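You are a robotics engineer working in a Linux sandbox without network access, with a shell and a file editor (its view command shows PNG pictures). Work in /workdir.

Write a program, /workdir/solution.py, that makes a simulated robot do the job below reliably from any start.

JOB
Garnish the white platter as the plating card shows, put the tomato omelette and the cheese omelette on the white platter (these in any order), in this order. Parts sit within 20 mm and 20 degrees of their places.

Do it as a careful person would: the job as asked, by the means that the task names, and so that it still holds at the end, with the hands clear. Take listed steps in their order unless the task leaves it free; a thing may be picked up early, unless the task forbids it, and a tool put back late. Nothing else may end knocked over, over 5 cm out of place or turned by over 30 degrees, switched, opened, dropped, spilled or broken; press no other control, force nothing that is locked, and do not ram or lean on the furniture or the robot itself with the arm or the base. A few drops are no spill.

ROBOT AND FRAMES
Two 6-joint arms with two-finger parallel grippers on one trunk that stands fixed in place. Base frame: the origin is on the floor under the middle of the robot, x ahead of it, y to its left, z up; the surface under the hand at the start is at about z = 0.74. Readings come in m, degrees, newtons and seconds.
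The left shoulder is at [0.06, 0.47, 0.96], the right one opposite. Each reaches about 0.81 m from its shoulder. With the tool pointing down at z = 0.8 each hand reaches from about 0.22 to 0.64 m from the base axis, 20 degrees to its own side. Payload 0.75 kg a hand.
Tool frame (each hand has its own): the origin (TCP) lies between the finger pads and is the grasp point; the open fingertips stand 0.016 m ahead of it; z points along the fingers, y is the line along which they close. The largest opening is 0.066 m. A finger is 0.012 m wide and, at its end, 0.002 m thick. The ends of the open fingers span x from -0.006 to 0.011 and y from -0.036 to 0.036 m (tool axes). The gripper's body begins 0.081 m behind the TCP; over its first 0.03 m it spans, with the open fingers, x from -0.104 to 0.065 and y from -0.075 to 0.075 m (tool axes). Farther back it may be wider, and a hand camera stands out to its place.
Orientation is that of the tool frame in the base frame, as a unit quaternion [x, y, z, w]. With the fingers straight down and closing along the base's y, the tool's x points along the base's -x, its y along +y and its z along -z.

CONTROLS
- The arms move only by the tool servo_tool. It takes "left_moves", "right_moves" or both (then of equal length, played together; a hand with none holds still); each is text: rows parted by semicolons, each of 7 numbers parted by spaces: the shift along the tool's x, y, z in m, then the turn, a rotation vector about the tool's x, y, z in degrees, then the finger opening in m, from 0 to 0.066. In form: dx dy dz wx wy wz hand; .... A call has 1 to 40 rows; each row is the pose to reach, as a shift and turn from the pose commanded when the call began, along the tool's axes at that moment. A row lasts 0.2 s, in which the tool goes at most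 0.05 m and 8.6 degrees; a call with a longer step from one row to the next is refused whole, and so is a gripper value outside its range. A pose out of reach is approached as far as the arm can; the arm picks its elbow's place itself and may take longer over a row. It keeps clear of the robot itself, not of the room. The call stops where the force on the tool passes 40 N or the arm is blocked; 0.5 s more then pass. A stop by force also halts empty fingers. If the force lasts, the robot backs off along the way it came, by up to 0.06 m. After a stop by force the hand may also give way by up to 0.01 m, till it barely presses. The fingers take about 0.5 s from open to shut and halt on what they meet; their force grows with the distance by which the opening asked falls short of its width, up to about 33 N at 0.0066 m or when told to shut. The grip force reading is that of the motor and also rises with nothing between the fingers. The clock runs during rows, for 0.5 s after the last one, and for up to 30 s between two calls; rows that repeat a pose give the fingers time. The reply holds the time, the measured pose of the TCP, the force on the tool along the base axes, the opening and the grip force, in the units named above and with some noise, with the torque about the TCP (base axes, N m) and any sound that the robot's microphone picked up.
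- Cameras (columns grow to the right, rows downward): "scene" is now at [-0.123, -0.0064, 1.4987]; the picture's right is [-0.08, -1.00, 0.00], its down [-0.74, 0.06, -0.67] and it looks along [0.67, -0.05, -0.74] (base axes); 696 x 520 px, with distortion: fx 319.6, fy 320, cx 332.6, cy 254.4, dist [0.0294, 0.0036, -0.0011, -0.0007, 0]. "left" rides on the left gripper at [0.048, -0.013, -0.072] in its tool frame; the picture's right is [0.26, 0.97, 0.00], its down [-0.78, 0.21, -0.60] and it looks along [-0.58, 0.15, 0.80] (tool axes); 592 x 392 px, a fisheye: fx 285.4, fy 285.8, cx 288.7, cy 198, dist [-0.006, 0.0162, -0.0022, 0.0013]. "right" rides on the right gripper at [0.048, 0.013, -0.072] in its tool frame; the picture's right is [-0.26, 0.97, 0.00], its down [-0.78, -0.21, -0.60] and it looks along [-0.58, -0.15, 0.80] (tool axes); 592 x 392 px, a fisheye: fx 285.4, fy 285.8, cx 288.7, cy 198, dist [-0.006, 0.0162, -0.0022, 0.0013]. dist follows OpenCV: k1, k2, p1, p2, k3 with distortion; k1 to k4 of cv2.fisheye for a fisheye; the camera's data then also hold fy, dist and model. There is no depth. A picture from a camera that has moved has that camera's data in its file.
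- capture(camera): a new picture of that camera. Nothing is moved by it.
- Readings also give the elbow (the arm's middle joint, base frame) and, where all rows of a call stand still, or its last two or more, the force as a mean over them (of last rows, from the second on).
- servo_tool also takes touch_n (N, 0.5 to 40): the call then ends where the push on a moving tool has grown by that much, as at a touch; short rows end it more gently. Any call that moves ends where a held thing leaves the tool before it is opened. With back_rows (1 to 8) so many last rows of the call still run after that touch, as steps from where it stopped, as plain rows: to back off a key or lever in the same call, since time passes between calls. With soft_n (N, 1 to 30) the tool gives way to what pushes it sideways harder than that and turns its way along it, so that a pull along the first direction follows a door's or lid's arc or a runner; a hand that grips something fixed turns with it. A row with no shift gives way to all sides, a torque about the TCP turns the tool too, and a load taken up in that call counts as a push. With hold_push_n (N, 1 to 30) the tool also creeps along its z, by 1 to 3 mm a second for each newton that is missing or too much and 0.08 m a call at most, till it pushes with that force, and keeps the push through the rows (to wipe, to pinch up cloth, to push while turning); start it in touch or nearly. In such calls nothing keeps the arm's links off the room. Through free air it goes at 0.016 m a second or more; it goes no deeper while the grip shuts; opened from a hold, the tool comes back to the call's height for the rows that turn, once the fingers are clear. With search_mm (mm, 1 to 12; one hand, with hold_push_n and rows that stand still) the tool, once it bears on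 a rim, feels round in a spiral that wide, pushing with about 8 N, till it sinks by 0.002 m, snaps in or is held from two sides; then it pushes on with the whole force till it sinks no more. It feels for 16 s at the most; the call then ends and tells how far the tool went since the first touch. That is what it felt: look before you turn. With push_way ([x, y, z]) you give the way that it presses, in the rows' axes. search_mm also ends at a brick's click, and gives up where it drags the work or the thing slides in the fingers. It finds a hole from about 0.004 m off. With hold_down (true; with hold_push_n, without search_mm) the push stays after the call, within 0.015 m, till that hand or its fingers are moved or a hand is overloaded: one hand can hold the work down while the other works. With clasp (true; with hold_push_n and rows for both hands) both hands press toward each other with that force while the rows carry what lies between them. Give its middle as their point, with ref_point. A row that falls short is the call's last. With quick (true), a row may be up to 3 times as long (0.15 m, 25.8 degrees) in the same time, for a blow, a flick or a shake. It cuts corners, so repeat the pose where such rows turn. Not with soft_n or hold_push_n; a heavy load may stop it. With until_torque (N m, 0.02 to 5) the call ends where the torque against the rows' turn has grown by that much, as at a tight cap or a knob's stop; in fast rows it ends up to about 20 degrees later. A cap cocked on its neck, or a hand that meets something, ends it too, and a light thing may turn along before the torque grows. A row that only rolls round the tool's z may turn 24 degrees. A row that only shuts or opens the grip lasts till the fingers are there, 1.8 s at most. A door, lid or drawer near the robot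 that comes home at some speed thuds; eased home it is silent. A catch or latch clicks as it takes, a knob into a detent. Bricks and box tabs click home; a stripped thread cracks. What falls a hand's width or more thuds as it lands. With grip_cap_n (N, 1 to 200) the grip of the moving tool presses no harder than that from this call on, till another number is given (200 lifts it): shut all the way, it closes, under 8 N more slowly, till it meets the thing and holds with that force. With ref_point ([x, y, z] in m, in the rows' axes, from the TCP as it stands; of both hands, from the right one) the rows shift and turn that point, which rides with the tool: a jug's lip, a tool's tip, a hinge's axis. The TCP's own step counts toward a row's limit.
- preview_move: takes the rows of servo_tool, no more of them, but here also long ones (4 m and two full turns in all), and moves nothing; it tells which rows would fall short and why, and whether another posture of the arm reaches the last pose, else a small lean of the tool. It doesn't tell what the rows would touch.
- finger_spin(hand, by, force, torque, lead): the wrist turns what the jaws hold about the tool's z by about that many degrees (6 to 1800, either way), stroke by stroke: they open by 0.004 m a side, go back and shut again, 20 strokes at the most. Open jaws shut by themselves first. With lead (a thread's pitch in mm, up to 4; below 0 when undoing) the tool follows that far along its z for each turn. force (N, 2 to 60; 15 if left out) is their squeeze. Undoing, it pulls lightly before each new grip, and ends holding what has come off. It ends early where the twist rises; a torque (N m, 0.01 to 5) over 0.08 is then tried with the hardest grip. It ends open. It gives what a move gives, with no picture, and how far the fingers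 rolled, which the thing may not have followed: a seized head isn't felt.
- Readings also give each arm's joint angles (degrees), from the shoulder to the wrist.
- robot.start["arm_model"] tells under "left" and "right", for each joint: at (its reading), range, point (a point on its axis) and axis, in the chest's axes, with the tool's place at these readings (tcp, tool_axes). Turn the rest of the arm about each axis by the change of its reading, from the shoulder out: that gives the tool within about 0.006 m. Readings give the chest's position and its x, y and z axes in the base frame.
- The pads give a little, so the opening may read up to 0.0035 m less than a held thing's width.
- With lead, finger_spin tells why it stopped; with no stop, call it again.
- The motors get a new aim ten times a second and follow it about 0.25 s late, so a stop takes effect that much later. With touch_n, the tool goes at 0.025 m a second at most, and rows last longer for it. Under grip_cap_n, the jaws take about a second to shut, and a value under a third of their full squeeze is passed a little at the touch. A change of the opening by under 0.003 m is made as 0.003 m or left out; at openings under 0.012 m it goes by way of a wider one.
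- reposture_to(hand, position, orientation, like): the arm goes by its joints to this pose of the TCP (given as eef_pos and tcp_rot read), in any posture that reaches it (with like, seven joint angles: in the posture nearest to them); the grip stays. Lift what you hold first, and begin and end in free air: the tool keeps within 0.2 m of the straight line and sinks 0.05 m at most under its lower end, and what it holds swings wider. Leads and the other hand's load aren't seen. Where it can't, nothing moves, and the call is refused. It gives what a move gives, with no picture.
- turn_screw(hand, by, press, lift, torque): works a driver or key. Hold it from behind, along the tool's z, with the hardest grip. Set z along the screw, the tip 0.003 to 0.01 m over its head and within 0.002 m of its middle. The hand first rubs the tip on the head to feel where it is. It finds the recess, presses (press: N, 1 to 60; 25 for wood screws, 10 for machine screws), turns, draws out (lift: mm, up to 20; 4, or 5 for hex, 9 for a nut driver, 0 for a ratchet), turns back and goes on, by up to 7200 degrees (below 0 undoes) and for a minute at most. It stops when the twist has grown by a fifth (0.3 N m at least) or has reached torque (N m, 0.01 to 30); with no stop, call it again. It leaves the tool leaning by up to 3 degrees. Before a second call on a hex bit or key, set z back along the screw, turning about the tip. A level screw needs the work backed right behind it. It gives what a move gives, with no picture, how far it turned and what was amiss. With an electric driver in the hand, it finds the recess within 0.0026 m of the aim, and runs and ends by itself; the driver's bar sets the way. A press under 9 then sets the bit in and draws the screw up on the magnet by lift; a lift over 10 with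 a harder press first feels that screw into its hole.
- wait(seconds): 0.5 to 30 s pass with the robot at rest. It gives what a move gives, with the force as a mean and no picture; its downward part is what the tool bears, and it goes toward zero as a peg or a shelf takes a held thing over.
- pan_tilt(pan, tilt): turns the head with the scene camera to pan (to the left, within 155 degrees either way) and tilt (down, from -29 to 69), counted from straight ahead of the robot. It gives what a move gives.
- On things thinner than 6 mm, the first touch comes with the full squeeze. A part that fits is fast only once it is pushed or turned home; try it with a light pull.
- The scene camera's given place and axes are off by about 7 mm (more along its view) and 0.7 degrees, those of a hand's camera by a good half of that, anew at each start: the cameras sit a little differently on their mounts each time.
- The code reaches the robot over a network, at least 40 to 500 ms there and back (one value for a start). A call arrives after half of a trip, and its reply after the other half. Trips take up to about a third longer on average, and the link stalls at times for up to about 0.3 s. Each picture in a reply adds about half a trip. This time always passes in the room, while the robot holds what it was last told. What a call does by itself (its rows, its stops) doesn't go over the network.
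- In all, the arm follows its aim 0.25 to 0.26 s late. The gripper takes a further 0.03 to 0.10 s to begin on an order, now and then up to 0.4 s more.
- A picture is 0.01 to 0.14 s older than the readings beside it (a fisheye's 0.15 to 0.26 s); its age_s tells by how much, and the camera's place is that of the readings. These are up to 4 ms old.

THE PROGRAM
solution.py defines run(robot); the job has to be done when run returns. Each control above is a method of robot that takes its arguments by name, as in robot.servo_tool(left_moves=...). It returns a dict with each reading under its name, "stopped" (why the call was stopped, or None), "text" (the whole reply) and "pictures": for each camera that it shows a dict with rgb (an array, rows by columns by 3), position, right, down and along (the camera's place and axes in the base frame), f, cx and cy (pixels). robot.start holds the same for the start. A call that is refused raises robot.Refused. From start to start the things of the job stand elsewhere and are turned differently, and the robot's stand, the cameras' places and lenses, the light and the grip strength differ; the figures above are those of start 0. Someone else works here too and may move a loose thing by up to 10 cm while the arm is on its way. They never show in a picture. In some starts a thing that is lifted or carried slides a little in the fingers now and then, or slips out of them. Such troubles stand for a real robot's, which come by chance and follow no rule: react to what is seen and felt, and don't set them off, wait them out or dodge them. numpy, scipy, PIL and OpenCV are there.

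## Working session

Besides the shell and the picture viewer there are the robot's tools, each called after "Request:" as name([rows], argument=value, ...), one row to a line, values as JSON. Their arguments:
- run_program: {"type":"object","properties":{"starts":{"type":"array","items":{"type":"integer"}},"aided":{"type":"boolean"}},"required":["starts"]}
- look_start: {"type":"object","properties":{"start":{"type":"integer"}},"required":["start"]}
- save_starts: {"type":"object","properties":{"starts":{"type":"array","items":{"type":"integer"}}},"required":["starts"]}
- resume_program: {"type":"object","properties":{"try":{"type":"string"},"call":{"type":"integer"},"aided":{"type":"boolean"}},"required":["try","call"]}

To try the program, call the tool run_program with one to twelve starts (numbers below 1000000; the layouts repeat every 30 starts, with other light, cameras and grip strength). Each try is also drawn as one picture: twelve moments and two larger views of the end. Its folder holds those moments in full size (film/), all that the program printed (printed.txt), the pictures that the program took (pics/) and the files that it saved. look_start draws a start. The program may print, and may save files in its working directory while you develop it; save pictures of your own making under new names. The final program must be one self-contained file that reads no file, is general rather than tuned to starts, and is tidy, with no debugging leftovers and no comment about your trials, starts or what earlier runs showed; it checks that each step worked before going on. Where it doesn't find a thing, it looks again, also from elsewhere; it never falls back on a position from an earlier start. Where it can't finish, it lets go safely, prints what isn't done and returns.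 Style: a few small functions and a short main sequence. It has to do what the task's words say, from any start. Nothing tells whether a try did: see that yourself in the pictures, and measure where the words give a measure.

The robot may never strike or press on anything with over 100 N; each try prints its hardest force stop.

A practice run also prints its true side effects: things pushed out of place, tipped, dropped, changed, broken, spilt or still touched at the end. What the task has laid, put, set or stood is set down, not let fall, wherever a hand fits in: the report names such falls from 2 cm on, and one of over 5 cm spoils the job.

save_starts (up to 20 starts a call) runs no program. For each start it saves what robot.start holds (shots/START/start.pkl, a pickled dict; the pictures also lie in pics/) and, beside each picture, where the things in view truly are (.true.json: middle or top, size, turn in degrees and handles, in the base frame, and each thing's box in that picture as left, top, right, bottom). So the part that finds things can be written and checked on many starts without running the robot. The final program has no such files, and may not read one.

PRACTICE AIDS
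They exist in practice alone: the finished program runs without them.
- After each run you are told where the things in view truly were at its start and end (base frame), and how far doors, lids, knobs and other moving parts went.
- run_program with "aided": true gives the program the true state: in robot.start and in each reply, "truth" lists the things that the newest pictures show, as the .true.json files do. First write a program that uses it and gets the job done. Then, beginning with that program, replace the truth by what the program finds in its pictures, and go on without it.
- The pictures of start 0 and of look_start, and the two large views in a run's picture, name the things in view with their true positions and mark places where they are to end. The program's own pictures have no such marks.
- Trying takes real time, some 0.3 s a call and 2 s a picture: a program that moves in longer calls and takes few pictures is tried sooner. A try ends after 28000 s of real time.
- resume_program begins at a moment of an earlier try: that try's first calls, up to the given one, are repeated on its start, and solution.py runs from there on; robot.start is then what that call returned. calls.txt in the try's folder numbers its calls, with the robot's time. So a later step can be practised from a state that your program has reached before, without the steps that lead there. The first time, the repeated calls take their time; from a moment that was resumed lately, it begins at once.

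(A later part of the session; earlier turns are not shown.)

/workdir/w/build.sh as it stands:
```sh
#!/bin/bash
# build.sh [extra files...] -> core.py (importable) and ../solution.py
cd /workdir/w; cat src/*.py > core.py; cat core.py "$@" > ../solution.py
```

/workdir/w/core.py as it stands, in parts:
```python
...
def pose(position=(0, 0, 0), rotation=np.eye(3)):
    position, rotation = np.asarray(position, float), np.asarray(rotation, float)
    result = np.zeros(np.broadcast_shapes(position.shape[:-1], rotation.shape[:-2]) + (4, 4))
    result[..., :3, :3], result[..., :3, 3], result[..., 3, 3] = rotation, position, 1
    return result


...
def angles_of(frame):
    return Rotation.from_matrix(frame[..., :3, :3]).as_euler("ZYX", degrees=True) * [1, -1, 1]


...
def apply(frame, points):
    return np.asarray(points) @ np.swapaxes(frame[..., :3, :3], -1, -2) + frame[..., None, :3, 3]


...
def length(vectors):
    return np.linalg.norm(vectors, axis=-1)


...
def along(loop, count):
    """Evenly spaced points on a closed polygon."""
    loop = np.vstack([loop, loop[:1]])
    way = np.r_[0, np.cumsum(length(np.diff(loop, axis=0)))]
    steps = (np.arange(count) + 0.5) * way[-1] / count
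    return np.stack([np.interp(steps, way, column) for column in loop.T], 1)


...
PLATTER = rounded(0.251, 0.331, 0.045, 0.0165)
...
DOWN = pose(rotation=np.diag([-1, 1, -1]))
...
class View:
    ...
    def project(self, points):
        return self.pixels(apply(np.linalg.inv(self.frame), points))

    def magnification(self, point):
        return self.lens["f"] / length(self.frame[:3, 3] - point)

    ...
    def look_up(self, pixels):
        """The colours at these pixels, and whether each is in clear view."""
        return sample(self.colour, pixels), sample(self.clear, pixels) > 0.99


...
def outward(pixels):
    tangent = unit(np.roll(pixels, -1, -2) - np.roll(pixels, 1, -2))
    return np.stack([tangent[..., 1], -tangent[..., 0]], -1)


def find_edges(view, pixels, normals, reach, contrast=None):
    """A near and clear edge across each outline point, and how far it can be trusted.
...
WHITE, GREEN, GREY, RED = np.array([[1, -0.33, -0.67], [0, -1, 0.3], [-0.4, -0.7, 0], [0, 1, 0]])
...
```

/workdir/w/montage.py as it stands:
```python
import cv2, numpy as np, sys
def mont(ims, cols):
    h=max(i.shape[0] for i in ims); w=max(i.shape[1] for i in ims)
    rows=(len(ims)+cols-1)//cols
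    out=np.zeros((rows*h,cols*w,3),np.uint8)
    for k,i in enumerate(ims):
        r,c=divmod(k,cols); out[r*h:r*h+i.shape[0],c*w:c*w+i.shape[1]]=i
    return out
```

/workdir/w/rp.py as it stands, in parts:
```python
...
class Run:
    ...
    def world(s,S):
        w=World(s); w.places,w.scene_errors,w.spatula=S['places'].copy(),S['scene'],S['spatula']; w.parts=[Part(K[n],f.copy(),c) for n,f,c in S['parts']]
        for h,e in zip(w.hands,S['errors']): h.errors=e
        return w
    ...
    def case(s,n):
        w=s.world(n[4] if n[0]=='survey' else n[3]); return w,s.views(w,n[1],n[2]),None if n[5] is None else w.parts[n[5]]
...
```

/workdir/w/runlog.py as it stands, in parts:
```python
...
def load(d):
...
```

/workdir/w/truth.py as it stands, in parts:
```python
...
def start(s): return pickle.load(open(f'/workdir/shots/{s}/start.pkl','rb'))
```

```bash
cd /workdir/w; cat src/i_*.py; cat dev_tail.py; cat r1.py r2.py tr.sh chk.py rp.py
```

```text
# ---------------------------------------------------------------- the job

TUCKS = ((0.044, 0.008), (0.034, 0.013))  # openings and depths at which the fingers follow a well's wall under an omelette
# Views for a survey: the thing looked at, a point on it, and the hand's distance, yaw and lean.
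STATIONS = {
    "left": [("iron", -0.03, 0, 0.19, 0, 0), ("iron", 0, 0, 0.16, -60, 10), ("platter", 0, 0.03, 0.2, -30, 15),
             ("platter", -0.02, 0.03, 0.17, -95, 10), ("platter", 0.02, 0.06, 0.12, -55, 35), ("platter", 0, 0.12, 0.15, 25, 0)],
    "right": [("platter", 0.02, 0.03, 0.13, 55, 35), ("platter", 0, -0.06, 0.19, 15, -10), ("board", 0.13, 0.17, 0.17, 35, 15),
              ("board", 0.25, -0.02, 0.17, 5, 20), ("board", 0.17, -0.13, 0.17, -20, 10), ("board", 0.13, -0.02, 0.2, 0, 5),
              ("board", 0, -0.05, 0.19, 75, 0), ("board", 0.02, 0, 0.2, 0, 0), ("board", 0, 0.03, 0.19, -70, 0),
              ("board", -0.05, -0.13, 0.17, -20, 0), ("board", -0.11, 0, 0.2, 0, -5)]}


def look_round(world, swing):
    """Take pictures of the whole table, turned by swing, and fit the cameras and the landmarks to them."""
    make_way(world, None)
    world.robot.pan_tilt(pan=swing / 2 - 10, tilt=52)
    overview = View(world.robot.capture(camera="scene")["pictures"]["scene"])
    world.places, views = find_landmarks(overview), []
    for hand in world.hands:
        own = [look_at(hand, world, apply(getattr(world, name), [[x, y, 0]])[0], distance, yaw + swing, lean)
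               for name, x, y, distance, yaw, lean in STATIONS[hand.side]]
        hand.fingers = View(dict(own[0].lens, rgb=np.max([view.lens["rgb"] for view in own], 0)))
        views += own
    calibrate(world, overview, views)
    return [overview] + views


def survey(world):
    """Find everything afresh, from other angles each time."""
    for tries_left in (2, 1, 0):
        world.surveys, world.touched = world.surveys + 1, False
        try:
            return find_parts(world, look_round(world, swing=(-12, 0, 12)[world.surveys % 3]))
        except Trouble:
            if not tries_left:
                raise


def refit(part, views):
    """A part fitted anew close to where it is thought to be."""
    return fit_part(part.kind, part.frame, views, (0.003, 0.003, 0.001, 0.01, 0.01, 3), (12, 8, 5, 4))


def inspect(world, part, neighbours):
    """Look at a part closely from several sides. Returns whether it and those neighbours that show are still there."""
    hand = min(world.hands, key=lambda hand: length(part.centre - hand.shoulder) + 0.3 * length(part.centre - hand.tool[:3, 3]))
    bearing = np.degrees(np.arctan2(*(part.centre - hand.shoulder)[1::-1]))
    looks = [(0.085, -35, 20), *{MUSHROOM: [(0.07, 0, 35)], PARSLEY: [(0.05, 0, -20)]}.get(part.kind, []), (0.06, 35, 10)]
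    views = [look_at(hand, world, part.centre, distance, bearing + yaw, lean) for distance, yaw, lean in looks]
    seen = locate(part.kind, part.frame, views, Relief(world, without=part))
    if min(outline_score(part.kind, seen.frame, [view]) for view in views) < 0.45:
        return False
    part.frame, part.score = seen.frame, seen.score
    shown = [other for other in neighbours if views[-1].look_up(views[-1].outline(other.kind, other.frame)[0])[1].mean() > 0.8]
    return all(refit(other, views[-1:]).score > 0.3 for other in shown)


def in_place(world, part, step):
    kind, shift = step[0], np.linalg.inv(on_platter(world, *step)) @ part.frame
    level = abs(shift[2, 2]) if kind is TOAST else shift[2, 2]
    facing = shift[1, 1] if kind is TOAST else 1
    near = length(shift[:2, 3]) < (0.03 if kind is OMELETTE else 0.014) and abs(shift[2, 3]) < 0.007
    return part.kind is kind and near and min(level, facing) > np.cos(np.radians(15))


def holds(hand, transfer):
    return hand.grip == 0 and transfer.width / 5 < hand.opening < transfer.width + 0.007


def pick_up(world, part, transfer):
    """Hover over the part, aim once more, go down and grip it. Returns whether the hand has lifted it."""
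    hand, hover = transfer.hand, retreat(transfer.pick, 0.035)
    make_way(world, hand)
    hand.grip = transfer.pick_opening
    if not (travel(hand, Relief(world), hover) and hand.settle(hover)):
        return False
    seen = refit(part, [hand.look()])
    target = seen.frame @ np.linalg.inv(part.frame) @ transfer.pick
    if seen.score < 0.4 or length(seen.centre - part.centre) > 0.007:
        return False
    if hand.settle(retreat(target, 0.007)) and hand.settle(target):
        for opening, depth in TUCKS * (part.kind is OMELETTE):
            hand.set_grip(opening)
            hand.settle(lifted(target, -depth))
        hand.set_grip(0)
    if not holds(hand, transfer):
        hand.set_grip(transfer.pick_opening)
    hand.move(hover, pace=0.012)
    return holds(hand, transfer)


def put_down(world, part, transfer):
    """Carry the part over, lower it until it rests, and let go."""
    hand, hover = transfer.hand, retreat(transfer.place, 0.025)
    held = np.linalg.inv(transfer.pick) @ part.frame
    for gap in (0.018, 0.04):
        if not holds(hand, transfer) or travel(hand, Relief(world, without=part), hover, apply(held, part.kind.shape), gap):
            break
    stops = [retreat(transfer.place, 0.007), lifted(transfer.place, -0.009 if part.kind is OMELETTE else -0.001)]
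    upward = (transfer.place @ held)[:3, 2]
    if part.kind is MUSHROOM and upward[2] < 0.5:  # set down on its edge, it is rolled over toward its flat side
        stops.append(pose(-0.012 * upward - [0, 0, 0.001]) @ transfer.place)
    for stop in stops:
        if holds(hand, transfer):
            part.frame = transfer.goal
            hand.settle(stop)
    hand.set_grip(transfer.place_opening)
    hand.move(retreat(hand.tool, 0.05), pace=0.015)


def choose(world, step):
    """The nearest part that is free for a step and has given the least trouble; None while one of its kind is lost."""
    parts = [part for part in world.parts if part.kind is step[0]]
    if len(parts) < sum(other[0] is step[0] for other in PLATING):
        return None
    goal = on_platter(world, *step)[:3, 3]

    def drawback(part):
        taken = any(in_place(world, part, other) for other in PLATING if other is not step)
        return length(part.centre - goal) + 3.5 * taken + sum(length(part.centre - spot) < 0.02 for spot in world.failed_spots)

    return min(parts, key=drawback)


def serve(world, step, check_neighbours):
    """Bring a part to its place on the platter and see that it lies there. Returns False after any surprise."""
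    part = choose(world, step)
    for _ in range(5 if part else 0):
        neighbours = [other for other in world.parts if check_neighbours and length(other.centre - part.centre) < 0.15]
        if not inspect(world, part, neighbours):
            break
        if in_place(world, part, step):
            return True
        transfer, world.touched = plan(world, part, on_platter(world, *step)), True
        if not (np.isfinite(transfer.cost) and pick_up(world, part, transfer)):
            world.failed_spots.append(part.centre)
            break
        put_down(world, part, transfer)
    return False


def undone(world, steps):
    return [step for step in steps if not any(in_place(world, part, step) for part in world.parts)]


def work_through(world, steps):
    """Do the steps in order until a survey shows them all done. One that keeps failing waits for the later ones."""
    setbacks = Counter()
    while undone(world, steps) or world.touched:
        step = min(undone(world, steps), key=lambda step: setbacks[step] // 4, default=None)
        if not (step and serve(world, step, check_neighbours=not setbacks[step])):
            setbacks[step] += 1
            if setbacks[step] > 7 or world.surveys > 25:
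                raise Trouble("too many attempts have failed")
            survey(world)


def run(robot):
    world = World(robot)
    try:
        survey(world)
        work_through(world, GARNISH)
        work_through(world, PLATING)
    except Trouble as trouble:
        print("Stopped:", trouble)
    make_way(world, None)
    missing = [step[0].name for step in undone(world, PLATING)]
    print("Not in place: " + ", ".join(missing) if missing else "The platter is ready.")

# ---- dev recorder
import pickle as _pickle, traceback as _tb, time as _time
class _Rec:
    def __init__(s, robot): s._r=robot; s.start=robot.start; s.Refused=robot.Refused; s.log=[]
    def __getattr__(s, name):
        def call(**kw):
            try: r=getattr(s._r,name)(**kw)
            except s.Refused as e: _say("  STOPPED refused",e); raise
            c=dict(r); c['pictures']={k:{a:b for a,b in v.items() if a!='rgb'} for k,v in r.get('pictures',{}).items()}
            if r.get('stopped'): _say('  STOPPED',r['stopped'])
            s.log.append((name,kw,c)); return r
        return call
NOTES=[]; _LINES=[]; _W={}
def _say(*a): _LINES.append('%4d '%len(REC.log)+' '.join(map(str,a)))
def _f(f): return '%s t%d y%d'%((f[:3,3]*1000).round().astype(int),np.degrees(np.arccos(np.clip(f[2,2],-1,1))),angles_of(f)[0])
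def _state(w): return dict(places=w.places.copy(),scene=w.scene_errors.copy(),errors=[h.errors.copy() for h in w.hands],spatula=w.spatula,parts=[(p.kind.name,p.frame.copy(),p.score) for p in w.parts])
def _wrap(name,after):
    fn=globals()[name]
    def g(*a,**k):
        n0=len(REC.log); w=[x for x in a if isinstance(x,World)]; before=_state(w[0]) if w else None; part=[x for x in a if isinstance(x,Part)]; pi=w[0].parts.index(part[0]) if w and part and part[0] in w[0].parts else None
        r=fn(*a,**k); NOTES.append((name,n0,len(REC.log),before,_state(w[0]) if w else None,pi)); after(r,*a,**k); return r
    globals()[name]=g
_wrap('survey',lambda r,w:_say('SURVEY',len(w.parts),w.places[0].round(4),' '.join('%s%.2f'%(p.kind.name[:3],p.score) for p in w.parts),'undone',len(undone(w,PLATING))))
_wrap('inspect',lambda r,w,p,n:_say('inspect',p.kind.name,r,'%.2f'%p.score,_f(p.frame)))
_wrap('plan',lambda t,w,p,g,*a:_say('  plan'+' thorough'*len(a),'NONE' if not np.isfinite(t.cost) else '%s c%.1f pick %s %s o%d | place %s o%d goal %s'%(t.hand.side[0],t.cost,(t.pick[:3,3]*1000).round().astype(int),angles_of(t.pick@DOWN).round().astype(int),t.pick_opening*1000,angles_of(t.place@DOWN).round().astype(int),t.place_opening*1000,_f(t.goal))))
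_wrap('pick_up',lambda r,w,p,t:_say('  pick',r,'open %.1f width %.1f'%(t.hand.opening*1000,t.width*1000)))
_wrap('put_down',lambda r,w,p,t:_say('  put',p.frame is t.goal))
_settle=Hand.settle
def _s(h,t):
    n=len(REC.log); r=_settle(h,t); _say('      settle',len(REC.log)-n,((h.tool[:3,3]-t[:3,3])*1000).round(1),'lead',((h.aim[:3,3]-h.reading[:3,3])*1000).round(1),'o%.1f'%(h.opening*1000)); return r
Hand.settle=_s
_refit=refit
def refit(p,views):
    import sys; r=_refit(p,views)
    if sys._getframe(1).f_code.co_name=='pick_up': _say('    hover %.2f'%r.score,((r.centre-p.centre)*1000).round(1))
    elif r.score<.5: _say('    neighbour %s %.2f'%(p.kind.name,r.score),_f(p.frame))
    return r
_run=run
def run(robot):
    rec=_Rec(robot); globals()['REC']=rec; t=_time.time()
    try: _run(rec)
    except Exception: print(_tb.format_exc()[-1200:])
    finally:
        st=dict(rec.start); _pickle.dump((st,rec.log,NOTES),open('log.pkl','wb')); open('trace.txt','w').write('\n'.join(_LINES)+'\n')
        print('calls',len(rec.log),{n:sum(x[0]==n for x in NOTES) for n in('survey','pick_up','put_down')},'%.0fs'%(_time.time()-t),__import__('resource').getrusage(0).ru_maxrss//1000,'MB')
import sys,pickle,glob,os,cv2,numpy as np
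from montage import mont
def pics(d):
    d='/workdir/runs/'+d; st,log,notes=pickle.load(open(d+'/log.pkl','rb'))
    fs=[f for f in sorted(glob.glob(d+'/pics/*.png'),key=lambda f:int(os.path.basename(f).split('_')[0])) if not os.path.basename(f).startswith('000')]
    ids=[i+1 for i,(n,kw,r) in enumerate(log) if n=='capture']; fs=fs[len(fs)-len(ids):]
    return dict(zip(ids,fs)),st,log,notes
if __name__=='__main__':
    P,*_=pics(sys.argv[1]); ims=[]
    for a in sys.argv[2:]:
        i=max(k for k in P if k<=int(a)); im=cv2.imread(P[i]); im=cv2.resize((255*(im/255.)**.8).astype(np.uint8),(592,392)); cv2.putText(im,str(i),(4,20),0,.7,(255,255,255),2); ims.append(im)
    cv2.imwrite('m0.png',mont(ims,min(len(ims),2 if len(ims)<=4 else 3)))
from r1 import *
st,log,notes=pickle.load(open('/workdir/runs/'+sys.argv[1]+'/log.pkl','rb')); side=sys.argv[2]
for a in sys.argv[3:]:
  lo,hi=map(int,a.split('-'))
  for i in range(lo,hi+1):
    n,kw,r=log[i-1]
    if n=='servo_tool':
        rows=kw[side+'_moves'].split(';') if side+'_moves' in kw else ['0']
        om=[x['centre'] for x in r.get('truth',[]) if x['name'].endswith('omelette')]
        print(i,'t%.1f'%r['time_s'],len(rows),'g',rows[-1].split()[-1],np.round(np.array(r[side+'_eef_pos'])*1000,1),'F',r[side+'_contact_force'],'o',r[side+'_opening'],'gf',r[side+'_gripper_force'],om or '')
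    else: print(i,n)
#!/bin/bash
for d in "$@"; do echo "== $d"; grep -v settle /workdir/runs/$d/trace.txt | grep -B${B:-0} -E "False|neighbour|NONE|STOPPED|thorough|SURVEY ([0-9]|1[0-2]) " | cut -c1-${W:-125} | head -${N:-14}; done
from rp import *
for d in sys.argv[1:]:
    R=Run(d); T=[r for n,k,r in R.log if n=='capture' and k['camera']=='scene'][-1]['truth']
    pl=[x for x in T if x['name']=='white platter' and 'centre' in x][0]; F=on_table(*pl['centre'][:2],wrap(pl['yaw']+90,180)); worst=0; odd=[]
    for kind,x,y,yaw in GARNISH:
        g=apply(F,[[x,y,0]])[0]; c=[t for t in T if TN.get(t['name']) is kind]
        t=min(c,key=lambda t:length(t['centre'][:2]-g[:2])); e=length(t['centre'][:2]-g[:2]); worst=max(worst,e)
        if t['tilt']>3: odd.append('%s tilt %d'%(kind.name,t['tilt']))
        if kind is TOAST and abs(wrap(t['yaw']-pl['yaw'],180))>8: odd.append('toast yaw %d'%wrap(t['yaw']-pl['yaw'],180))
    print(d,'worst %.0f mm'%(worst*1000),odd)
"""Offline replay of notes in new-style logs."""
from core import *
import core,time,sys
from r1 import pics,mont
from multiprocessing import Pool
K={k.name:k for k in (TOMATO,TOAST,POT,MUSHROOM,PARSLEY,OMELETTE)}
TN={'tomato slice':TOMATO,'toast triangle':TOAST,'blue relish pot':POT,'grilled mushroom':MUSHROOM,'parsley tuft':PARSLEY,'tomato omelette':OMELETTE,'cheese omelette':OMELETTE}
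def tilt(f): return np.degrees(np.arccos(np.clip(f[2,2],-1,1)))
class Run:
    def __init__(s,d): s.d=d; s.P,s.start,s.log,s.notes=pics(d)
    def world(s,S):
        w=World(s); w.places,w.scene_errors,w.spatula=S['places'].copy(),S['scene'],S['spatula']; w.parts=[Part(K[n],f.copy(),c) for n,f,c in S['parts']]
        for h,e in zip(w.hands,S['errors']): h.errors=e
        return w
    def views(s,w,n0,n1):
        out=[]; H={h.side:h for h in w.hands}
        for i in range(max(n0-6,0),n1):
            n,kw,r=s.log[i]
            if n=='capture' and i>=n0:
                c=kw['camera']; pic=dict(r['pictures'][c],rgb=cv2.imread(s.P[i+1])[...,::-1].copy()); v=View(pic,H.get(c)); v.call=i+1
                if c=='scene': v.frame=v.given@nudge(w.scene_errors)
                out.append(v)
            elif 'left_eef_pos' in r:
                for h in w.hands: h.read(r)
        return out
    def note(s,name,end): return [n for n in s.notes if n[0]==name and n[2]==end][0]
    def case(s,n):
        w=s.world(n[4] if n[0]=='survey' else n[3]); return w,s.views(w,n[1],n[2]),None if n[5] is None else w.parts[n[5]]
def crop(v,c,half=80,zoom=1.3):
    p=v.project(np.array([c]))[0]; M=np.array([[zoom,0,zoom*(half-p[0])],[0,zoom,zoom*(half-p[1])]])
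    return cv2.warpAffine(v.lens['rgb'][...,::-1].copy(),M,(int(round(2*half*zoom)),)*2,flags=cv2.INTER_CUBIC),M
def show(v,p,half=70,size=260,gam=.8,text=''):
    im,M=crop(v,p.centre,half,size/2/half); im=(255*(im/255.)**gam).astype(np.uint8)
    for q in np.vstack(v.outline(p.kind,p.frame)): cv2.circle(im,tuple(((M@[*q,1])*16).astype(int)),12,(255,255,0),-1,cv2.LINE_AA,4)
    cv2.putText(im,text,(2,14),0,.45,(255,0,0),1); return im
def torgb(c):
    g=c[...,0]-(c[...,1]-c[...,2])/3; return np.clip(np.exp(np.dstack([g-c[...,2],g,g+c[...,1]]))-10,0,255).astype(np.uint8)
```

```bash
cd /workdir/w; head -40 ../runs/027_start120/trace.txt | cut -c1-200; python r2.py 027_start120 right 38-54; python r1.py 027_start120 2 39 41 43 45 52
```

```text
  39 SURVEY 13 [ 0.5071 -0.0726  1.7457] rel0.94 par0.95 tom0.93 tom0.94 tom0.89 tom0.79 ome0.63 ome0.71 toa0.92 toa0.84 mus0.96 mus0.90 mus0.88 undone 13
  45 inspect parsley tuft False 0.95 [ 770 -394  750] t0 y1
  49   STOPPED stopped in row 5 (right hand): the force on the tool passed its limit at 40 N (the readings are from after the stop); the commanded pose is now the measured one
  87 SURVEY 13 [ 0.4763 -0.03    2.2951] rel0.93 par0.95 tom0.92 tom0.97 tom0.97 tom0.95 ome0.80 ome0.76 toa0.95 toa0.86 mus0.97 mus0.86 mus0.89 undone 13
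  93 inspect parsley tuft True 0.94 [ 771 -395  751] t0 y0
  93   plan r c6.6 pick [ 765 -393  764] [  8  40 -10] o51 | place [17 40  0] o41 goal [391 -33 757] t0 y17
  97       settle 3 [ 0.  0. -1.] lead [-1.7 -3.6 -2.5] o51.2
  98     hover 0.92 [0.3 0.  0.3]
 102       settle 4 [-0.7 -1.   7.7] lead [ -5.9  -3.6 -15.8] o51.2
 106       settle 4 [ 0.6 -0.4 14.5] lead [ -6.3  -3.5 -22.6] o51.2
 107   STOPPED stopped in row 5 (right hand): the held thing left the tool; the commanded pose is now the measured one
 109   pick False open 0.0 width 31.0
 147 SURVEY 13 [ 0.4768 -0.0315  2.1344] rel0.97 par0.94 tom1.00 tom0.96 tom0.99 tom0.96 ome0.75 ome0.75 toa0.89 toa0.89 mus0.96 mus0.94 mus0.89 undone 13
 153 inspect parsley tuft True 0.94 [ 768 -401  750] t0 y1
 153   plan r c9.2 pick [ 760 -398  762] [-37  47  12] o38 | place [-13  48   0] o41 goal [391 -35 757] t0 y-12
 155       settle 1 [ 0.  -0.2 -0.4] lead [-0.2  3.   1.1] o39.1
 156     hover 0.92 [-0.  -0.5  0.1]
 158       settle 2 [0.4 0.6 0.6] lead [-0.9  1.7 -6. ] o39.1
 162       settle 4 [1.3 0.3 0.4] lead [-3.4  0.6 -8.1] o39.1
 164   pick True open 33.5 width 31.0
 169       settle 4 [-0.2  1.1 -0.4] lead [-4.   4.8  2.3] o33.5
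 171       settle 2 [-0.   0.6  0.9] lead [-3.9  3.7 -0.8] o33.5
 173   put True
 179 inspect parsley tuft True 0.90 [391 -36 753] t0 y-13
38 t65.6 6 g 0.06600 [ 448.3 -377.7  937.4] F [4.2, 1.0, -0.8] o 0.066 gf 0.1 [[0.555, 0.296, 0.787], [0.555, 0.193, 0.788]]
39 capture
40 t86.5 10 g 0.06600 [ 736.4 -367.8  835.1] F [-15.0, -3.8, 2.7] o 0.066 gf 0.0 [[0.555, 0.296, 0.787], [0.555, 0.193, 0.788]]
41 capture
42 t89.1 7 g 0.06600 [ 746.9 -394.4  776. ] F [0.5, 0.4, -1.9] o 0.066 gf 0.1 [[0.555, 0.296, 0.787], [0.555, 0.193, 0.788]]
43 capture
44 t91.5 6 g 0.06600 [ 754.2 -408.9  822.5] F [-20.1, 0.3, 5.5] o 0.066 gf 0.0 [[0.555, 0.296, 0.787], [0.555, 0.193, 0.788]]
45 capture
46 t93.6 19 g 0.06600 [ 757.3 -408.   912.1] F [-11.6, 0.4, 6.1] o 0.066 gf 0.2 [[0.555, 0.296, 0.787], [0.555, 0.193, 0.788]]
47 wait
48 pan_tilt
49 capture
50 t99.7 17 g 0.06600 [ 698.9 -416.7  757.1] F [5.5, -0.1, -4.1] o 0.066 gf 0.1 [[0.555, 0.296, 0.787], [0.555, 0.193, 0.788]]
51 wait
52 t105.6 1 g 0 [ 705.3 -416.3  769. ] F [6.6, -0.6, -1.5] o 0.066 gf 0.1 [[0.555, 0.296, 0.787], [0.555, 0.193, 0.788]]
53 capture
54 t110.5 18 g 0.06600 [ 295.5 -444.1 1005.9] F [2.8, 0.8, 1.2] o 0.066 gf 0.0 [[0.555, 0.296, 0.787], [0.555, 0.193, 0.788]]Traceback (most recent call last):
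  File "/workdir/w/r1.py", line 11, in <module>
    i=max(k for k in P if k<=int(a)); im=cv2.imread(P[i]); im=cv2.resize((255*(im/255.)**.8).astype(np.uint8),(592,392)); cv2.putText(im,str(i),(4,20),0,.7,(255,255,255),2); ims.append(im)
ValueError: max() iterable argument is empty
```

View /workdir/w/m0.png

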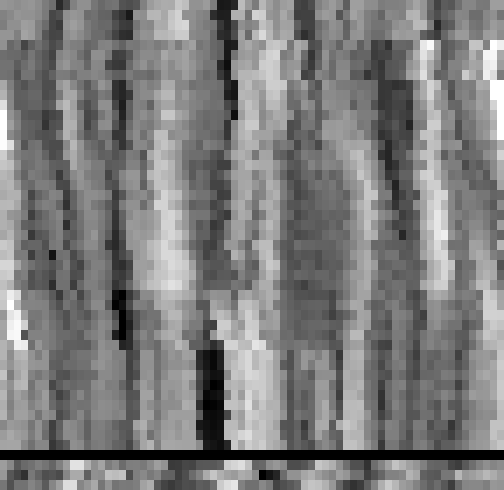

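```bash
cd /workdir/w; cat > t1.py <<'E'
from rp import *
R=Run(sys.argv[1]); side=sys.argv[2]
for i in range(int(sys.argv[3]),int(sys.argv[4])+1):
    n,kw,r=R.log[i-1]
    if n=='capture': continue
    print(i,n,r.get('stopped'),r.get(side+'_joint angles'),r.get(side+'_elbow'),r.get(side+'_eef_pos'),angles_of(pose(rotation=Rotation.from_quat(r[side+'_tcp_rot']).as_matrix())@DOWN).round())
    print('   ',[l for l in r['text'].split('\n') if 'reach' in l or 'short' in l or 'row' in l][:3])
print(R.start['arm_model'][side])
E
python t1.py 027_start120 right 38 54
```

```text
38 servo_tool None [12.7, 15.0, 0.0, 94.2, 1.4, 76.5, 12.5] [0.192, -0.4399, 1.2341] [0.4483, -0.3777, 0.9374] [-0. -6. -0.]
    []
40 servo_tool None [14.4, 67.7, 0.0, 25.0, -22.8, 63.6, 49.4] [0.351, -0.3949, 1.0189] [0.7364, -0.3678, 0.8351] [-30.  32.   2.]
    []
42 servo_tool None [6.5, 67.5, 0.0, 36.1, -1.2, 46.5, 1.3] [0.358, -0.4359, 1.0199] [0.7469, -0.3944, 0.776] [ 6. 30. -1.]
    []
44 servo_tool None [1.3, 67.9, 0.0, 27.2, 15.9, 56.3, -34.7] [0.36, -0.4631, 1.018] [0.7542, -0.4089, 0.8225] [31. 32. -3.]
    []
46 servo_tool None [1.3, 65.8, 0.0, 15.0, 14.4, 67.4, -30.7] [0.3579, -0.4629, 1.0292] [0.7573, -0.408, 0.9121] [31. 35. -4.]
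    ['right hand out of reach, approached as far as the arm can: row 4 (row 4: joint 2 at its end (1 is at the shoulder); short by 0.013 m and 0.0 degrees)']
47 wait None [1.3, 65.8, 0.0, 15.0, 14.5, 67.4, -30.7] [0.3579, -0.4629, 1.0292] [0.7574, -0.4082, 0.913] [31. 35. -4.]
    []
48 pan_tilt None [1.3, 65.8, 0.0, 14.9, 14.5, 67.4, -30.7] [0.3579, -0.4629, 1.0292] [0.7575, -0.4082, 0.9133] [31. 35. -4.]
    []
50 servo_tool stopped in row 5 (right hand): the force on the tool passed its limit at 40 N (the readings are from after the stop); the commanded pose is now the measured one [1.2, 65.1, 0.0, 41.9, 13.7, 57.2, -30.6] [0.357, -0.4639, 1.0319] [0.6989, -0.4167, 0.7571] [25. 20.  4.]
    ['stopped in row 5 (right hand): the force on the tool passed its limit at 40 N (the readings are from after the stop); the commanded pose is now the measured one']
51 wait None [1.2, 64.7, 0.0, 40.7, 13.7, 57.3, -30.5] [0.3569, -0.4639, 1.034] [0.7058, -0.4164, 0.769] [25. 21.  3.]
    []
52 servo_tool None [1.2, 64.6, 0.0, 40.8, 13.7, 57.3, -30.6] [0.3559, -0.4642, 1.0351] [0.7053, -0.4163, 0.769] [26. 21.  3.]
    []
54 servo_tool None [7.5, -25.5, 0.0, 125.4, -1.5, 75.3, 8.1] [-0.015, -0.4799, 1.2561] [0.2955, -0.4441, 1.0059] [-0.  5. -1.]
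    []
{'at': [26.59, 2.61, 0.0, 86.95, -0.05, 91.33, 26.39], 'range': [[-175.0, 175.0], [-104.0, 70.0], [0.0, 0.0], [2.0, 178.0], [-175.0, 175.0], [-105.0, 126.0], [-175.0, 175.0]], 'point': [[0.06, -0.47, -0.048], [0.06, -0.47, 0.0], [0.06, -0.47, 0.0], [0.1254, -0.4373, 0.297], [0.3042, -0.3477, 0.2985], [0.3937, -0.303, 0.2993], [0.3923, -0.3038, 0.1946]], 'axis': [[0.0, 0.0, 1.0], [-0.4476, 0.8942, 0.0], [0.0, 0.0, 0.0], [-0.4476, 0.8942, 0.0], [0.8942, 0.4476, 0.0077], [-0.4476, 0.8942, -0.0009], [-0.0134, -0.0078, -0.9999]], 'slides': [False, False, False, False, False, False, False], 'tcp': [0.3911, -0.3045, 0.0996], 'tool_axes': [[-0.9999, -0.0028, 0.0126], [-0.0029, 1.0, -0.0077], [-0.0126, -0.0078, -0.9999]]}
```

```bash
cd /workdir/w; cat > t2.py <<'E'
from rp import *
R=Run(sys.argv[1]); side=sys.argv[2]
for i in map(int,sys.argv[3:]):
    n,kw,r=R.log[i-1]
    print(i,n); print(kw.get(side+'_moves','').replace('; ','\n')); print(r['text'][:1200])
E
python t2.py 027_start120 right 46 50; grep -n "^4[4-9]\|^5[0-4]" ../runs/027_start120/calls.txt | cut -c1-200
```

```text
46 servo_tool
-0.00841 -0.00060 -0.01215 0.09597 -0.24496 0.02337 0.06600
-0.02523 -0.00180 -0.03645 0.28809 -0.73476 0.07110 0.06600
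-0.04204 -0.00300 -0.06076 0.48047 -1.22443 0.12016 0.06600
-0.05044 -0.00360 -0.07291 0.57676 -1.46922 0.14518 0.06600
-0.03929 0.00202 -0.08462 1.14557 -0.28125 1.13510 0.06600
-0.01678 0.01370 -0.10815 2.22053 2.09263 3.15510 0.06600
0.00596 0.02599 -0.13184 3.21122 4.46186 5.22726 0.06600
0.02886 0.03893 -0.15566 4.11680 6.82417 7.34993 0.06600
0.05190 0.05252 -0.17957 4.93641 9.17730 9.52146 0.06600
0.07503 0.06677 -0.20356 5.66922 11.51898 11.74017 0.06600
0.09819 0.08170 -0.22759 6.31437 13.84695 14.00438 0.06600
0.12135 0.09731 -0.25163 6.87102 16.15893 16.31236 0.06600
0.14444 0.11359 -0.27566 7.33832 18.45264 18.66240 0.06600
0.16743 0.13054 -0.29965 7.71543 20.72580 21.05274 0.06600
0.19027 0.14815 -0.32357 8.00148 22.97608 23.48160 0.06600
0.21291 0.16640 -0.34740 8.19561 25.20118 25.94715 0.06600
0.23532 0.18527 -0.37110 8.29696 27.39873 28.44755 0.06600
0.24641 0.19493 -0.38289 8.31258 28.48644 29.71022 0.06600
0.24641 0.19493 -0.38289 8.31258 28.48644 29.71022 0.06600
time_s: 93.6
left_eef_pos: [0.2877, 0.4376, 0.9995]
left_tcp_rot: [-0.002, 1.0, -0.01, 0.002]
left_contact_force: [0.5, -0.4, -0.5]
left_moment: [0.01, 0.04, 0.01]
left_opening: 0.066
left_gripper_force: 0.1
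left_joint angles: [7.2, -23.5, 0.0, 125.0, 1.1, 78.3, 7.1]
left_elbow: [-0.005, 0.478, 1.2593]
right_eef_pos: [0.7573, -0.408, 0.9121]
right_tcp_rot: [-0.249, 0.921, 0.052, 0.295]
right_contact_force: [-11.6, 0.4, 6.1]
right_moment: [-0.04, -0.08, -0.05]
right_opening: 0.066
right_gripper_force: 0.2
right_joint angles: [1.3, 65.8, 0.0, 15.0, 14.4, 67.4, -30.7]
right_elbow: [0.3579, -0.4629, 1.0292]
right hand out of reach, approached as far as the arm can: row 4 (row 4: joint 2 at its end (1 is at the shoulder); short by 0.013 m and 0.0 degrees)
right joints allow a turn about the tool's z of: [200.0, -140.0]
chest position: [-0.0, 0.0, 0.96]
chest axes: [[1.0, 0.0, 0.0], [0.0, 1.0, 0.0], [0.0, 0.0, 1.0]]
head pan, tilt: [-10.1, 52.0]
50 servo_tool
-0.00025 -0.00013 -0.00037 0.06970 0.01126 0.03594 0.06600
-0.00050 -0.00027 -0.00074 0.13939 0.02254 0.07188 0.06600
0.01036 0.00500 -0.01262 0.72480 1.32501 1.01090 0.06600
0.03227 0.01601 -0.03655 1.82943 3.92637 2.94034 0.06600
0.05442 0.02769 -0.06069 2.84496 6.52064 4.93679 0.06600
0.07674 0.04005 -0.08499 3.77043 9.10499 6.99838 0.06600
0.09920 0.05313 -0.10944 4.60487 11.67665 9.12325 0.06600
0.12175 0.06693 -0.13398 5.34732 14.23283 11.30950 0.06600
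0.14432 0.08147 -0.15859 5.99681 16.77076 13.55521 0.06600
0.16687 0.09675 -0.18323 6.55240 19.28769 15.85842 0.06600
0.18934 0.11276 -0.20787 7.01312 21.78084 18.21715 0.06600
0.21169 0.12950 -0.23246 7.37800 24.24747 20.62939 0.06600
0.23386 0.14696 -0.25698 7.64608 26.68479 23.09308 0.06600
0.25580 0.16513 -0.28138 7.81638 29.09002 25.60612 0.06600
0.27747 0.18397 -0.30563 7.88793 31.46036 28.16636 0.06600
0.28818 0.19363 -0.31768 7.88636 32.63157 29.46349 0.06600
0.28818 0.19363 -0.31768 7.88636 32.63157 29.46349 0.06600
time_s: 99.7
left_eef_pos: [0.2877, 0.4376, 0.9995]
left_tcp_rot: [-0.002, 1.0, -0.01, 0.002]
left_contact_force: [0.3, 0.5, -0.5]
left_moment: [0.0, -0.02, 0.02]
left_opening: 0.066
left_gripper_force: 0.1
left_joint angles: [7.2, -23.6, 0.0, 125.0, 1.1, 78.3, 7.1]
left_elbow: [-0.005, 0.478, 1.2593]
right_eef_pos: [0.6989, -0.4167, 0.7571]
right_tcp_rot: [-0.221, 0.959, 0.07, 0.16]
right_contact_force: [5.5, -0.1, -4.1]
right_moment: [0.0, -0.03, 0.01]
right_opening: 0.066
right_gripper_force: 0.1
right_joint angles: [1.2, 65.1, 0.0, 41.9, 13.7, 57.2, -30.6]
right_elbow: [0.357, -0.4639, 1.0319]
right joints allow a turn about the tool's z of: [200.0, -140.0]
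chest position: [-0.0002, 0.0001, 0.96]
chest axes: [[1.0, -0.0001, 0.0002], [0.0001, 1.0, -0.0001], [-0.0002, 0.0001, 1.0]]
head pan, tilt: [-3.9, 52.0]
stops so far: 1, the hardest at 40 N
stopped in row 5 (right hand): the force on the tool passed its limit at 40 N (the readings are from after the stop); the commanded pose is now the measured one
44:44 91.5 s servo_tool
45:45 91.8 s capture
46:46 93.6 s servo_tool
47:47 95.8 s wait
48:48 97.2 s pan_tilt
49:49 97.4 s capture
50:50 99.7 s servo_tool
51:51 102.0 s wait
52:52 105.6 s servo_tool
53:53 105.8 s capture
54:54 110.5 s servo_tool
```

```bash
cd /workdir/w; python t1.py 027_start120 right 94 109 | cut -c1-260; cat > t3.py <<'E'
import glob,pickle,re,collections
C=collections.Counter()
for d in sorted(glob.glob('/workdir/runs/02[3-7]_*')):
    try: st,log,notes=pickle.load(open(d+'/log.pkl','rb'))
    except Exception: continue
    for i,(n,kw,r) in enumerate(log):
        for l in r.get('text','').split('\n'):
            if 'out of reach' in l:
                s='left' if l.startswith('left') else 'right'
                print(d[-12:],i+1,s,l[l.index('can:')+5:][:110],r[s+'_joint angles'],r[s+'_eef_pos'])
E
python t3.py | cut -c1-230 | head -50
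```

```text
94 servo_tool None [10.3, 64.4, 0.0, 42.2, -21.4, 33.9, 18.8] [0.3509, -0.4171, 1.036] [0.7688, -0.3819, 0.8033] [  9.  42. -11.]
    []
95 servo_tool None [10.3, 64.4, 0.0, 42.5, -21.6, 33.4, 19.1] [0.3509, -0.4171, 1.036] [0.7688, -0.3816, 0.8023] [  9.  42. -11.]
    []
96 servo_tool None [10.3, 64.4, 0.0, 43.1, -21.8, 33.0, 19.3] [0.3509, -0.4171, 1.036] [0.7677, -0.3818, 0.7992] [  9.  42. -11.]
    []
97 servo_tool None [10.2, 64.3, 0.0, 43.1, -21.7, 33.0, 19.3] [0.3509, -0.4171, 1.036] [0.7677, -0.3832, 0.7996] [  9.  42. -11.]
    []
99 servo_tool None [9.9, 65.2, 0.0, 43.2, -22.5, 30.8, 20.0] [0.3531, -0.4189, 1.032] [0.7714, -0.3862, 0.7939] [  9.  43. -11.]
    []
100 servo_tool None [9.8, 65.3, 0.0, 43.7, -23.4, 29.6, 20.9] [0.3532, -0.419, 1.0312] [0.7718, -0.3864, 0.791] [  9.  44. -11.]
    []
101 servo_tool None [9.8, 65.4, 0.0, 44.9, -23.7, 29.2, 21.3] [0.3532, -0.419, 1.0312] [0.7682, -0.3872, 0.7833] [  9.  43. -11.]
    []
102 servo_tool None [9.8, 65.4, 0.0, 45.3, -24.0, 28.9, 21.7] [0.3532, -0.419, 1.0312] [0.767, -0.3875, 0.7808] [  9.  43. -11.]
    []
103 servo_tool None [9.8, 65.4, 0.0, 45.3, -24.1, 28.7, 21.9] [0.353, -0.42, 1.0309] [0.7678, -0.3878, 0.7806] [  9.  43. -11.]
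    []
104 servo_tool None [9.8, 65.5, 0.0, 45.2, -24.2, 28.6, 21.9] [0.353, -0.42, 1.03] [0.7681, -0.3878, 0.7807] [  9.  43. -11.]
    []
105 servo_tool None [9.8, 65.5, 0.0, 45.2, -24.2, 28.6, 21.9] [0.353, -0.42, 1.03] [0.7682, -0.3878, 0.7807] [  9.  43. -11.]
    []
106 servo_tool None [9.8, 65.5, 0.0, 45.2, -24.2, 28.6, 21.9] [0.353, -0.42, 1.03] [0.7683, -0.3878, 0.7807] [  9.  43. -11.]
    []
107 servo_tool None [9.7, 65.7, 0.0, 44.6, -24.4, 28.5, 22.3] [0.354, -0.4199, 1.029] [0.7701, -0.3885, 0.7819] [  9.  44. -11.]
    []
108 servo_tool stopped in row 5 (right hand): the held thing left the tool; the commanded pose is now the measured one [10.2, 64.7, 0.0, 42.3, -21.5, 33.8, 19.1] [0.352, -0.4169, 1.0341] [0.7679, -0.3834, 0.799] [  9.  41. -11.]
    ['stopped in row 5 (right hand): the held thing left the tool; the commanded pose is now the measured one']
109 wait None [10.2, 64.7, 0.0, 42.2, -21.4, 33.9, 19.1] [0.352, -0.4169, 1.0341] [0.7682, -0.3834, 0.7999] [  9.  41. -11.]
    []
{'at': [26.59, 2.61, 0.0, 86.95, -0.05, 91.33, 26.39], 'range': [[-175.0, 175.0], [-104.0, 70.0], [0.0, 0.0], [2.0, 178.0], [-175.0, 175.0], [-105.0, 126.0], [-175.0, 175.0]], 'point': [[0.06, -0.47, -0.048], [0.06, -0.47, 0.0], [0.06, -0.47, 0.0], [0.1254, -0
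/023_start77 125 right row 32 (row 32: the arm is stretched; short by 0.011 m and 1.0 degrees) [58.8, 38.5, 0.0, 16.1, -1.5, 114.8, 21.8] [0.3302, -0.032, 1.1349]
/023_start81 146 right row 11 (row 11: joint 5 at its end (1 is at the shoulder); short by 0.021 m and 0.0 degrees) [-15.5, 23.1, 0.0, 21.8, 3.6, 125.8, -15.6] [0.4636, -0.5711, 1.2284]
025_start239 186 right row 3 (row 3: joint 2 at its end (1 is at the shoulder); short by 0.01 m and 0.0 degrees) [4.7, 66.4, 0.0, 17.3, 0.4, 86.3, -27.9] [0.6896, -0.4167, 0.8618]
025_start239 190 right row 2 (row 2: the arm is stretched; short by 0.014 m and 0.0 degrees) [4.7, 66.8, 0.0, 15.5, 0.3, 87.8, -27.5] [0.6887, -0.4167, 0.8671]
025_start239 194 right row 2 (row 2: the arm is stretched; short by 0.011 m and 0.0 degrees) [4.7, 65.9, 0.0, 16.2, 0.3, 88.2, -27.5] [0.687, -0.417, 0.8723]
025_start239 198 right row 2 (row 2: the arm is stretched; short by 0.008 m and 0.0 degrees) [4.7, 64.4, 0.0, 17.2, 0.4, 88.6, -27.5] [0.6847, -0.4173, 0.8823]
025_start239 664 left row 2 (row 2: joint 2 at its end (1 is at the shoulder); short by 0.012 m and 0.0 degrees) [54.9, 69.4, 0.0, 17.0, -0.1, 74.5, -5.2] [0.4433, -0.0753, 0.8398]
025_start239 666 right row 10 (row 10: the arm would meet the other arm; short by 0.018 m and 1.0 degrees) [49.8, 24.1, 0.0, 98.0, -22.5, 43.2, 53.4] [0.4143, -0.1312, 0.8653]
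025_start239 669 left row 2 (row 2: joint 2 at its end (1 is at the shoulder); short by 0.012 m and 0.0 degrees) [52.0, 68.7, 0.0, 14.1, -1.6, 79.2, -8.2] [0.4709, -0.0474, 0.861]
025_start239 671 right row 1 (row 1: the arm would meet the other arm; short by 0.005 m and 3.0 degrees) [49.9, 23.7, 0.0, 97.3, -22.8, 43.1, 52.9] [0.418, -0.1274, 0.8731]
026_start174 507 left row 3 (row 3: the arm is stretched; short by 0.01 m and 0.0 degrees) [48.0, 65.5, 0.0, 16.2, -0.9, 86.8, 26.6] [0.4869, 0.0009, 0.8773]
027_start120 46 right row 4 (row 4: joint 2 at its end (1 is at the shoulder); short by 0.013 m and 0.0 degrees) [1.3, 65.8, 0.0, 15.0, 14.4, 67.4, -30.7] [0.7573, -0.408, 0.9121]
```

```bash
cd /workdir/w; ls ../runs/027_start120; cat ../runs/027_start120/printed.txt | head; cat > t4.py <<'E'
import glob,pickle,numpy as np
for d in sorted(glob.glob('/workdir/runs/02[1-7]_*')):
    try: st,log,notes=pickle.load(open(d+'/log.pkl','rb'))
    except Exception: continue
    T0=st.get('truth')
    if not T0: continue
    picks=[n for n in notes if n[0]=='pick_up']; first=picks[0][1] if picks else 999
    last={}
    out=[]
    for i,(n,kw,r) in enumerate([(None,None,st)]+log):
        for t in r.get('truth',[]):
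            if 'centre' not in t: continue
            k=t['name']; c=np.array(t['centre'])
            if k in('tomato slice','toast triangle','grilled mushroom'):
                if i<=first:
                    L=last.setdefault(k,[])
                    if i>0 and min(np.linalg.norm(c-x) for x in L)>0.012: out.append((k,i,round(r.get('time_s',0))))
                    L.append(c)
                continue
            big=k not in('blue relish pot','parsley tuft','tomato omelette','cheese omelette')
            if k in last and (big or i<=first) and np.linalg.norm(c-last[k])>0.012: out.append((k,i,round(np.linalg.norm(c-last[k])*1000)))
            last[k]=c
    print(d[-12:],first,out[:4]) if out else None
E
python t4.py | cut -c1-200
```

```text
calls.txt
film
film.png
log.pkl
pics
printed.txt
solution.py
trace.txt
calls 183 {'survey': 3, 'pick_up': 2, 'put_down': 1} 282s 291 MB
/023_start86 85 [('tomato slice', 42, 92)]
026_start103 85 [('tomato slice', 42, 85)]
027_start120 93 [('white platter', 13, 53)]
```

```bash
cd /workdir/w; ./build.sh; cat > t5.py <<'E'
from rp import *
import glob
def rim(view,world,shift=None):
    F=world.platter if shift is None else pose(shift)@world.platter
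    px=view.project(apply(F,along(PLATTER[::-1],120)))
    cl=view.look_up(px)[1]
    if cl.sum()<12: return None
    slack=1+0.002*view.magnification(apply(F,along(PLATTER[::-1],120))[cl]).max() if view.hand else 1.5
    e,t=find_edges(view,px,outward(px),round(1+1.5*slack),WHITE)
    return cl.sum(),np.mean((t*(length(e-px)<slack))[cl])
def one(d):
    R=Run(d); out=[]
    for n in R.notes:
        if n[0]=='survey':
            w,V,_=R.case(n); V=V[-18:]
            r=[rim(v,w) for v in V]
            out.append('%s S%d '%(d,n[2])+' '.join('%d:%.2f'%x if x else '-' for x in r))
    return out
if __name__=='__main__':
  ds=[x.split('/')[-1] for x in sorted(glob.glob('/workdir/runs/026_*'))]+['027_start120']
  with Pool(4) as p:
    for o in p.map(one,ds): print('\n'.join(o[:3]))
E
python t5.py | cut -c1-200
```

```text
026_start103 S39 120:1.00 15:0.93 46:0.80 78:0.99 69:0.96 70:0.99 39:0.97 56:0.95 58:1.00 16:1.00 - - 15:0.93 71:0.96 12:1.00 - - 18:1.00
026_start103 S81 120:1.00 26:0.85 42:0.95 77:1.00 72:0.97 71:1.00 44:1.00 55:1.00 65:1.00 18:1.00 - - 24:1.00 98:0.96 12:1.00 - - 27:0.96
026_start103 S152 120:1.00 14:1.00 59:0.83 80:1.00 70:0.99 72:0.99 37:0.92 49:0.81 56:0.98 16:1.00 - - - 54:0.96 23:0.96 - - 15:0.93
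026_start107 S39 120:1.00 15:0.93 36:0.97 70:1.00 66:0.98 57:1.00 41:0.98 57:1.00 54:0.96 31:1.00 - - - 52:1.00 29:1.00 - - 17:0.94
026_start107 S379 120:1.00 26:1.00 12:0.58 63:0.95 67:1.00 44:1.00 41:1.00 59:1.00 68:0.96 23:0.96 - - 18:1.00 70:1.00 14:1.00 - - 22:1.00
026_start107 S489 120:1.00 12:1.00 49:0.92 72:1.00 65:0.97 65:0.98 32:1.00 52:0.85 60:0.97 39:1.00 - - - 34:0.97 26:0.96 20:1.00 - 17:0.94
026_start141 S39 120:1.00 13:1.00 47:1.00 73:0.99 66:0.98 61:0.98 42:1.00 54:0.98 51:1.00 21:0.95 - - - 55:1.00 22:0.91 - - 19:1.00
026_start141 S127 120:1.00 26:1.00 23:1.00 68:0.99 68:0.99 46:0.98 44:1.00 54:1.00 64:0.98 13:0.92 - - 20:1.00 74:1.00 12:1.00 12:0.83 - 20:1.00
026_start141 S446 120:1.00 13:1.00 58:0.95 77:0.99 67:1.00 67:0.97 35:1.00 44:0.95 56:0.98 33:0.91 - - - 43:0.98 27:1.00 16:1.00 - 13:1.00
026_start174 S39 120:1.00 - 45:1.00 70:0.99 62:0.98 59:1.00 33:1.00 53:0.97 53:0.96 19:1.00 - - - 59:0.98 22:0.91 - - 14:0.93
026_start174 S438 120:1.00 19:0.95 20:0.90 66:0.97 68:0.97 46:0.93 33:1.00 55:0.98 63:0.95 15:1.00 - - 17:1.00 78:0.99 12:1.00 - - 19:0.95
026_start174 S545 120:0.93 - 56:0.95 72:0.99 64:1.00 63:1.00 34:0.97 49:0.74 59:0.98 38:0.97 - - - 45:1.00 24:1.00 - - 14:0.93
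026_start204 S39 120:1.00 - 45:1.00 73:0.99 65:0.97 60:1.00 34:1.00 57:0.95 52:1.00 19:0.95 - - - 52:1.00 26:1.00 - - 16:1.00
026_start204 S243 120:1.00 18:0.89 24:0.88 66:0.98 67:0.97 60:0.98 34:0.97 60:0.98 64:0.98 20:0.95 - - 19:1.00 70:1.00 14:1.00 - - 21:0.95
026_start204 S507 120:1.00 - 56:0.91 74:0.99 64:0.98 61:0.98 35:1.00 52:0.95 61:0.97 39:1.00 - - - 30:0.97 26:1.00 - - 15:0.93
026_start234 S39 120:1.00 13:1.00 42:0.90 75:1.00 61:1.00 67:0.99 46:1.00 53:0.99 48:0.98 15:1.00 - - - 61:0.85 12:1.00 - - 12:1.00
026_start234 S456 120:1.00 31:1.00 20:1.00 68:0.99 68:0.99 68:0.98 39:1.00 53:0.98 53:0.96 12:1.00 - - 12:1.00 79:1.00 - - - 16:1.00
026_start234 S565 120:1.00 13:1.00 53:0.81 75:1.00 63:1.00 68:0.95 37:1.00 46:0.90 56:0.91 34:1.00 - - - 45:1.00 21:1.00 - - 12:1.00
026_start269 S39 120:1.00 13:1.00 40:0.97 73:0.97 63:0.98 68:0.99 44:1.00 56:1.00 66:0.98 30:0.93 - - - 54:0.98 33:1.00 - - 21:0.80
026_start269 S425 120:1.00 18:0.94 32:0.97 63:0.92 69:1.00 42:1.00 40:1.00 56:1.00 70:0.99 14:1.00 - - 17:1.00 76:0.99 13:1.00 - - 19:0.95
026_start269 S541 120:1.00 12:1.00 57:0.81 73:1.00 65:0.98 68:0.98 34:0.97 57:0.93 56:0.98 36:0.97 - - - 44:0.98 25:1.00 - - 14:1.00
026_start94 S39 120:1.00 17:0.94 35:0.97 68:1.00 66:0.98 50:0.98 40:1.00 53:0.98 54:1.00 37:1.00 - - - 52:1.00 28:1.00 - - 15:1.00
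026_start94 S197 120:1.00 25:1.00 - 61:0.97 66:1.00 45:1.00 48:1.00 60:1.00 56:1.00 23:1.00 - - - 70:1.00 23:0.87 - - 18:0.94
026_start94 S478 120:1.00 13:1.00 48:0.96 76:0.97 61:0.98 62:0.98 42:0.98 51:0.92 53:0.98 29:1.00 - - - 28:0.93 18:1.00 - - 19:1.00
026_start95 S39 120:1.00 - 45:0.98 62:0.97 66:1.00 61:0.98 34:1.00 56:0.96 53:1.00 19:0.95 - - 16:1.00 62:1.00 20:0.95 - - 20:1.00
026_start95 S112 120:1.00 20:0.95 21:1.00 55:1.00 66:1.00 42:1.00 44:0.98 58:1.00 57:0.96 16:1.00 - - 24:1.00 75:1.00 14:1.00 14:1.00 - 21:1.00
026_start95 S438 120:1.00 - 56:0.93 70:0.99 62:0.98 57:0.99 33:0.97 48:0.89 55:1.00 42:1.00 - - - 42:0.98 29:1.00 14:1.00 - 15:1.00
026_start99 S39 120:1.00 - 44:1.00 70:0.97 62:1.00 59:1.00 43:0.98 57:0.96 53:0.98 26:0.96 - - - 54:1.00 29:0.97 - - 20:0.95
026_start99 S381 120:1.00 17:0.94 32:0.91 65:1.00 68:0.97 45:0.98 43:1.00 57:1.00 64:1.00 13:1.00 - - 22:1.00 76:1.00 13:1.00 - - 20:1.00
026_start99 S494 120:1.00 12:1.00 60:0.97 74:0.99 64:1.00 64:0.98 35:1.00 48:0.86 58:1.00 35:0.97 - - - 42:1.00 28:1.00 - - 14:1.00
027_start120 S39 120:1.00 13:1.00 38:0.95 68:1.00 65:0.98 58:0.30 39:0.01 51:0.21 50:0.02 18:0.00 - - - 62:0.20 - - - 17:0.06
027_start120 S87 120:1.00 29:0.62 19:0.47 63:1.00 64:0.98 44:0.98 45:1.00 54:0.83 52:1.00 24:1.00 - - - 69:0.99 13:1.00 - - 13:1.00
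027_start120 S147 120:1.00 12:0.09 53:0.92 74:0.97 64:1.00 61:0.83 34:1.00 45:0.80 52:1.00 21:0.95 - - - 25:0.96 - - - 13:1.00
```

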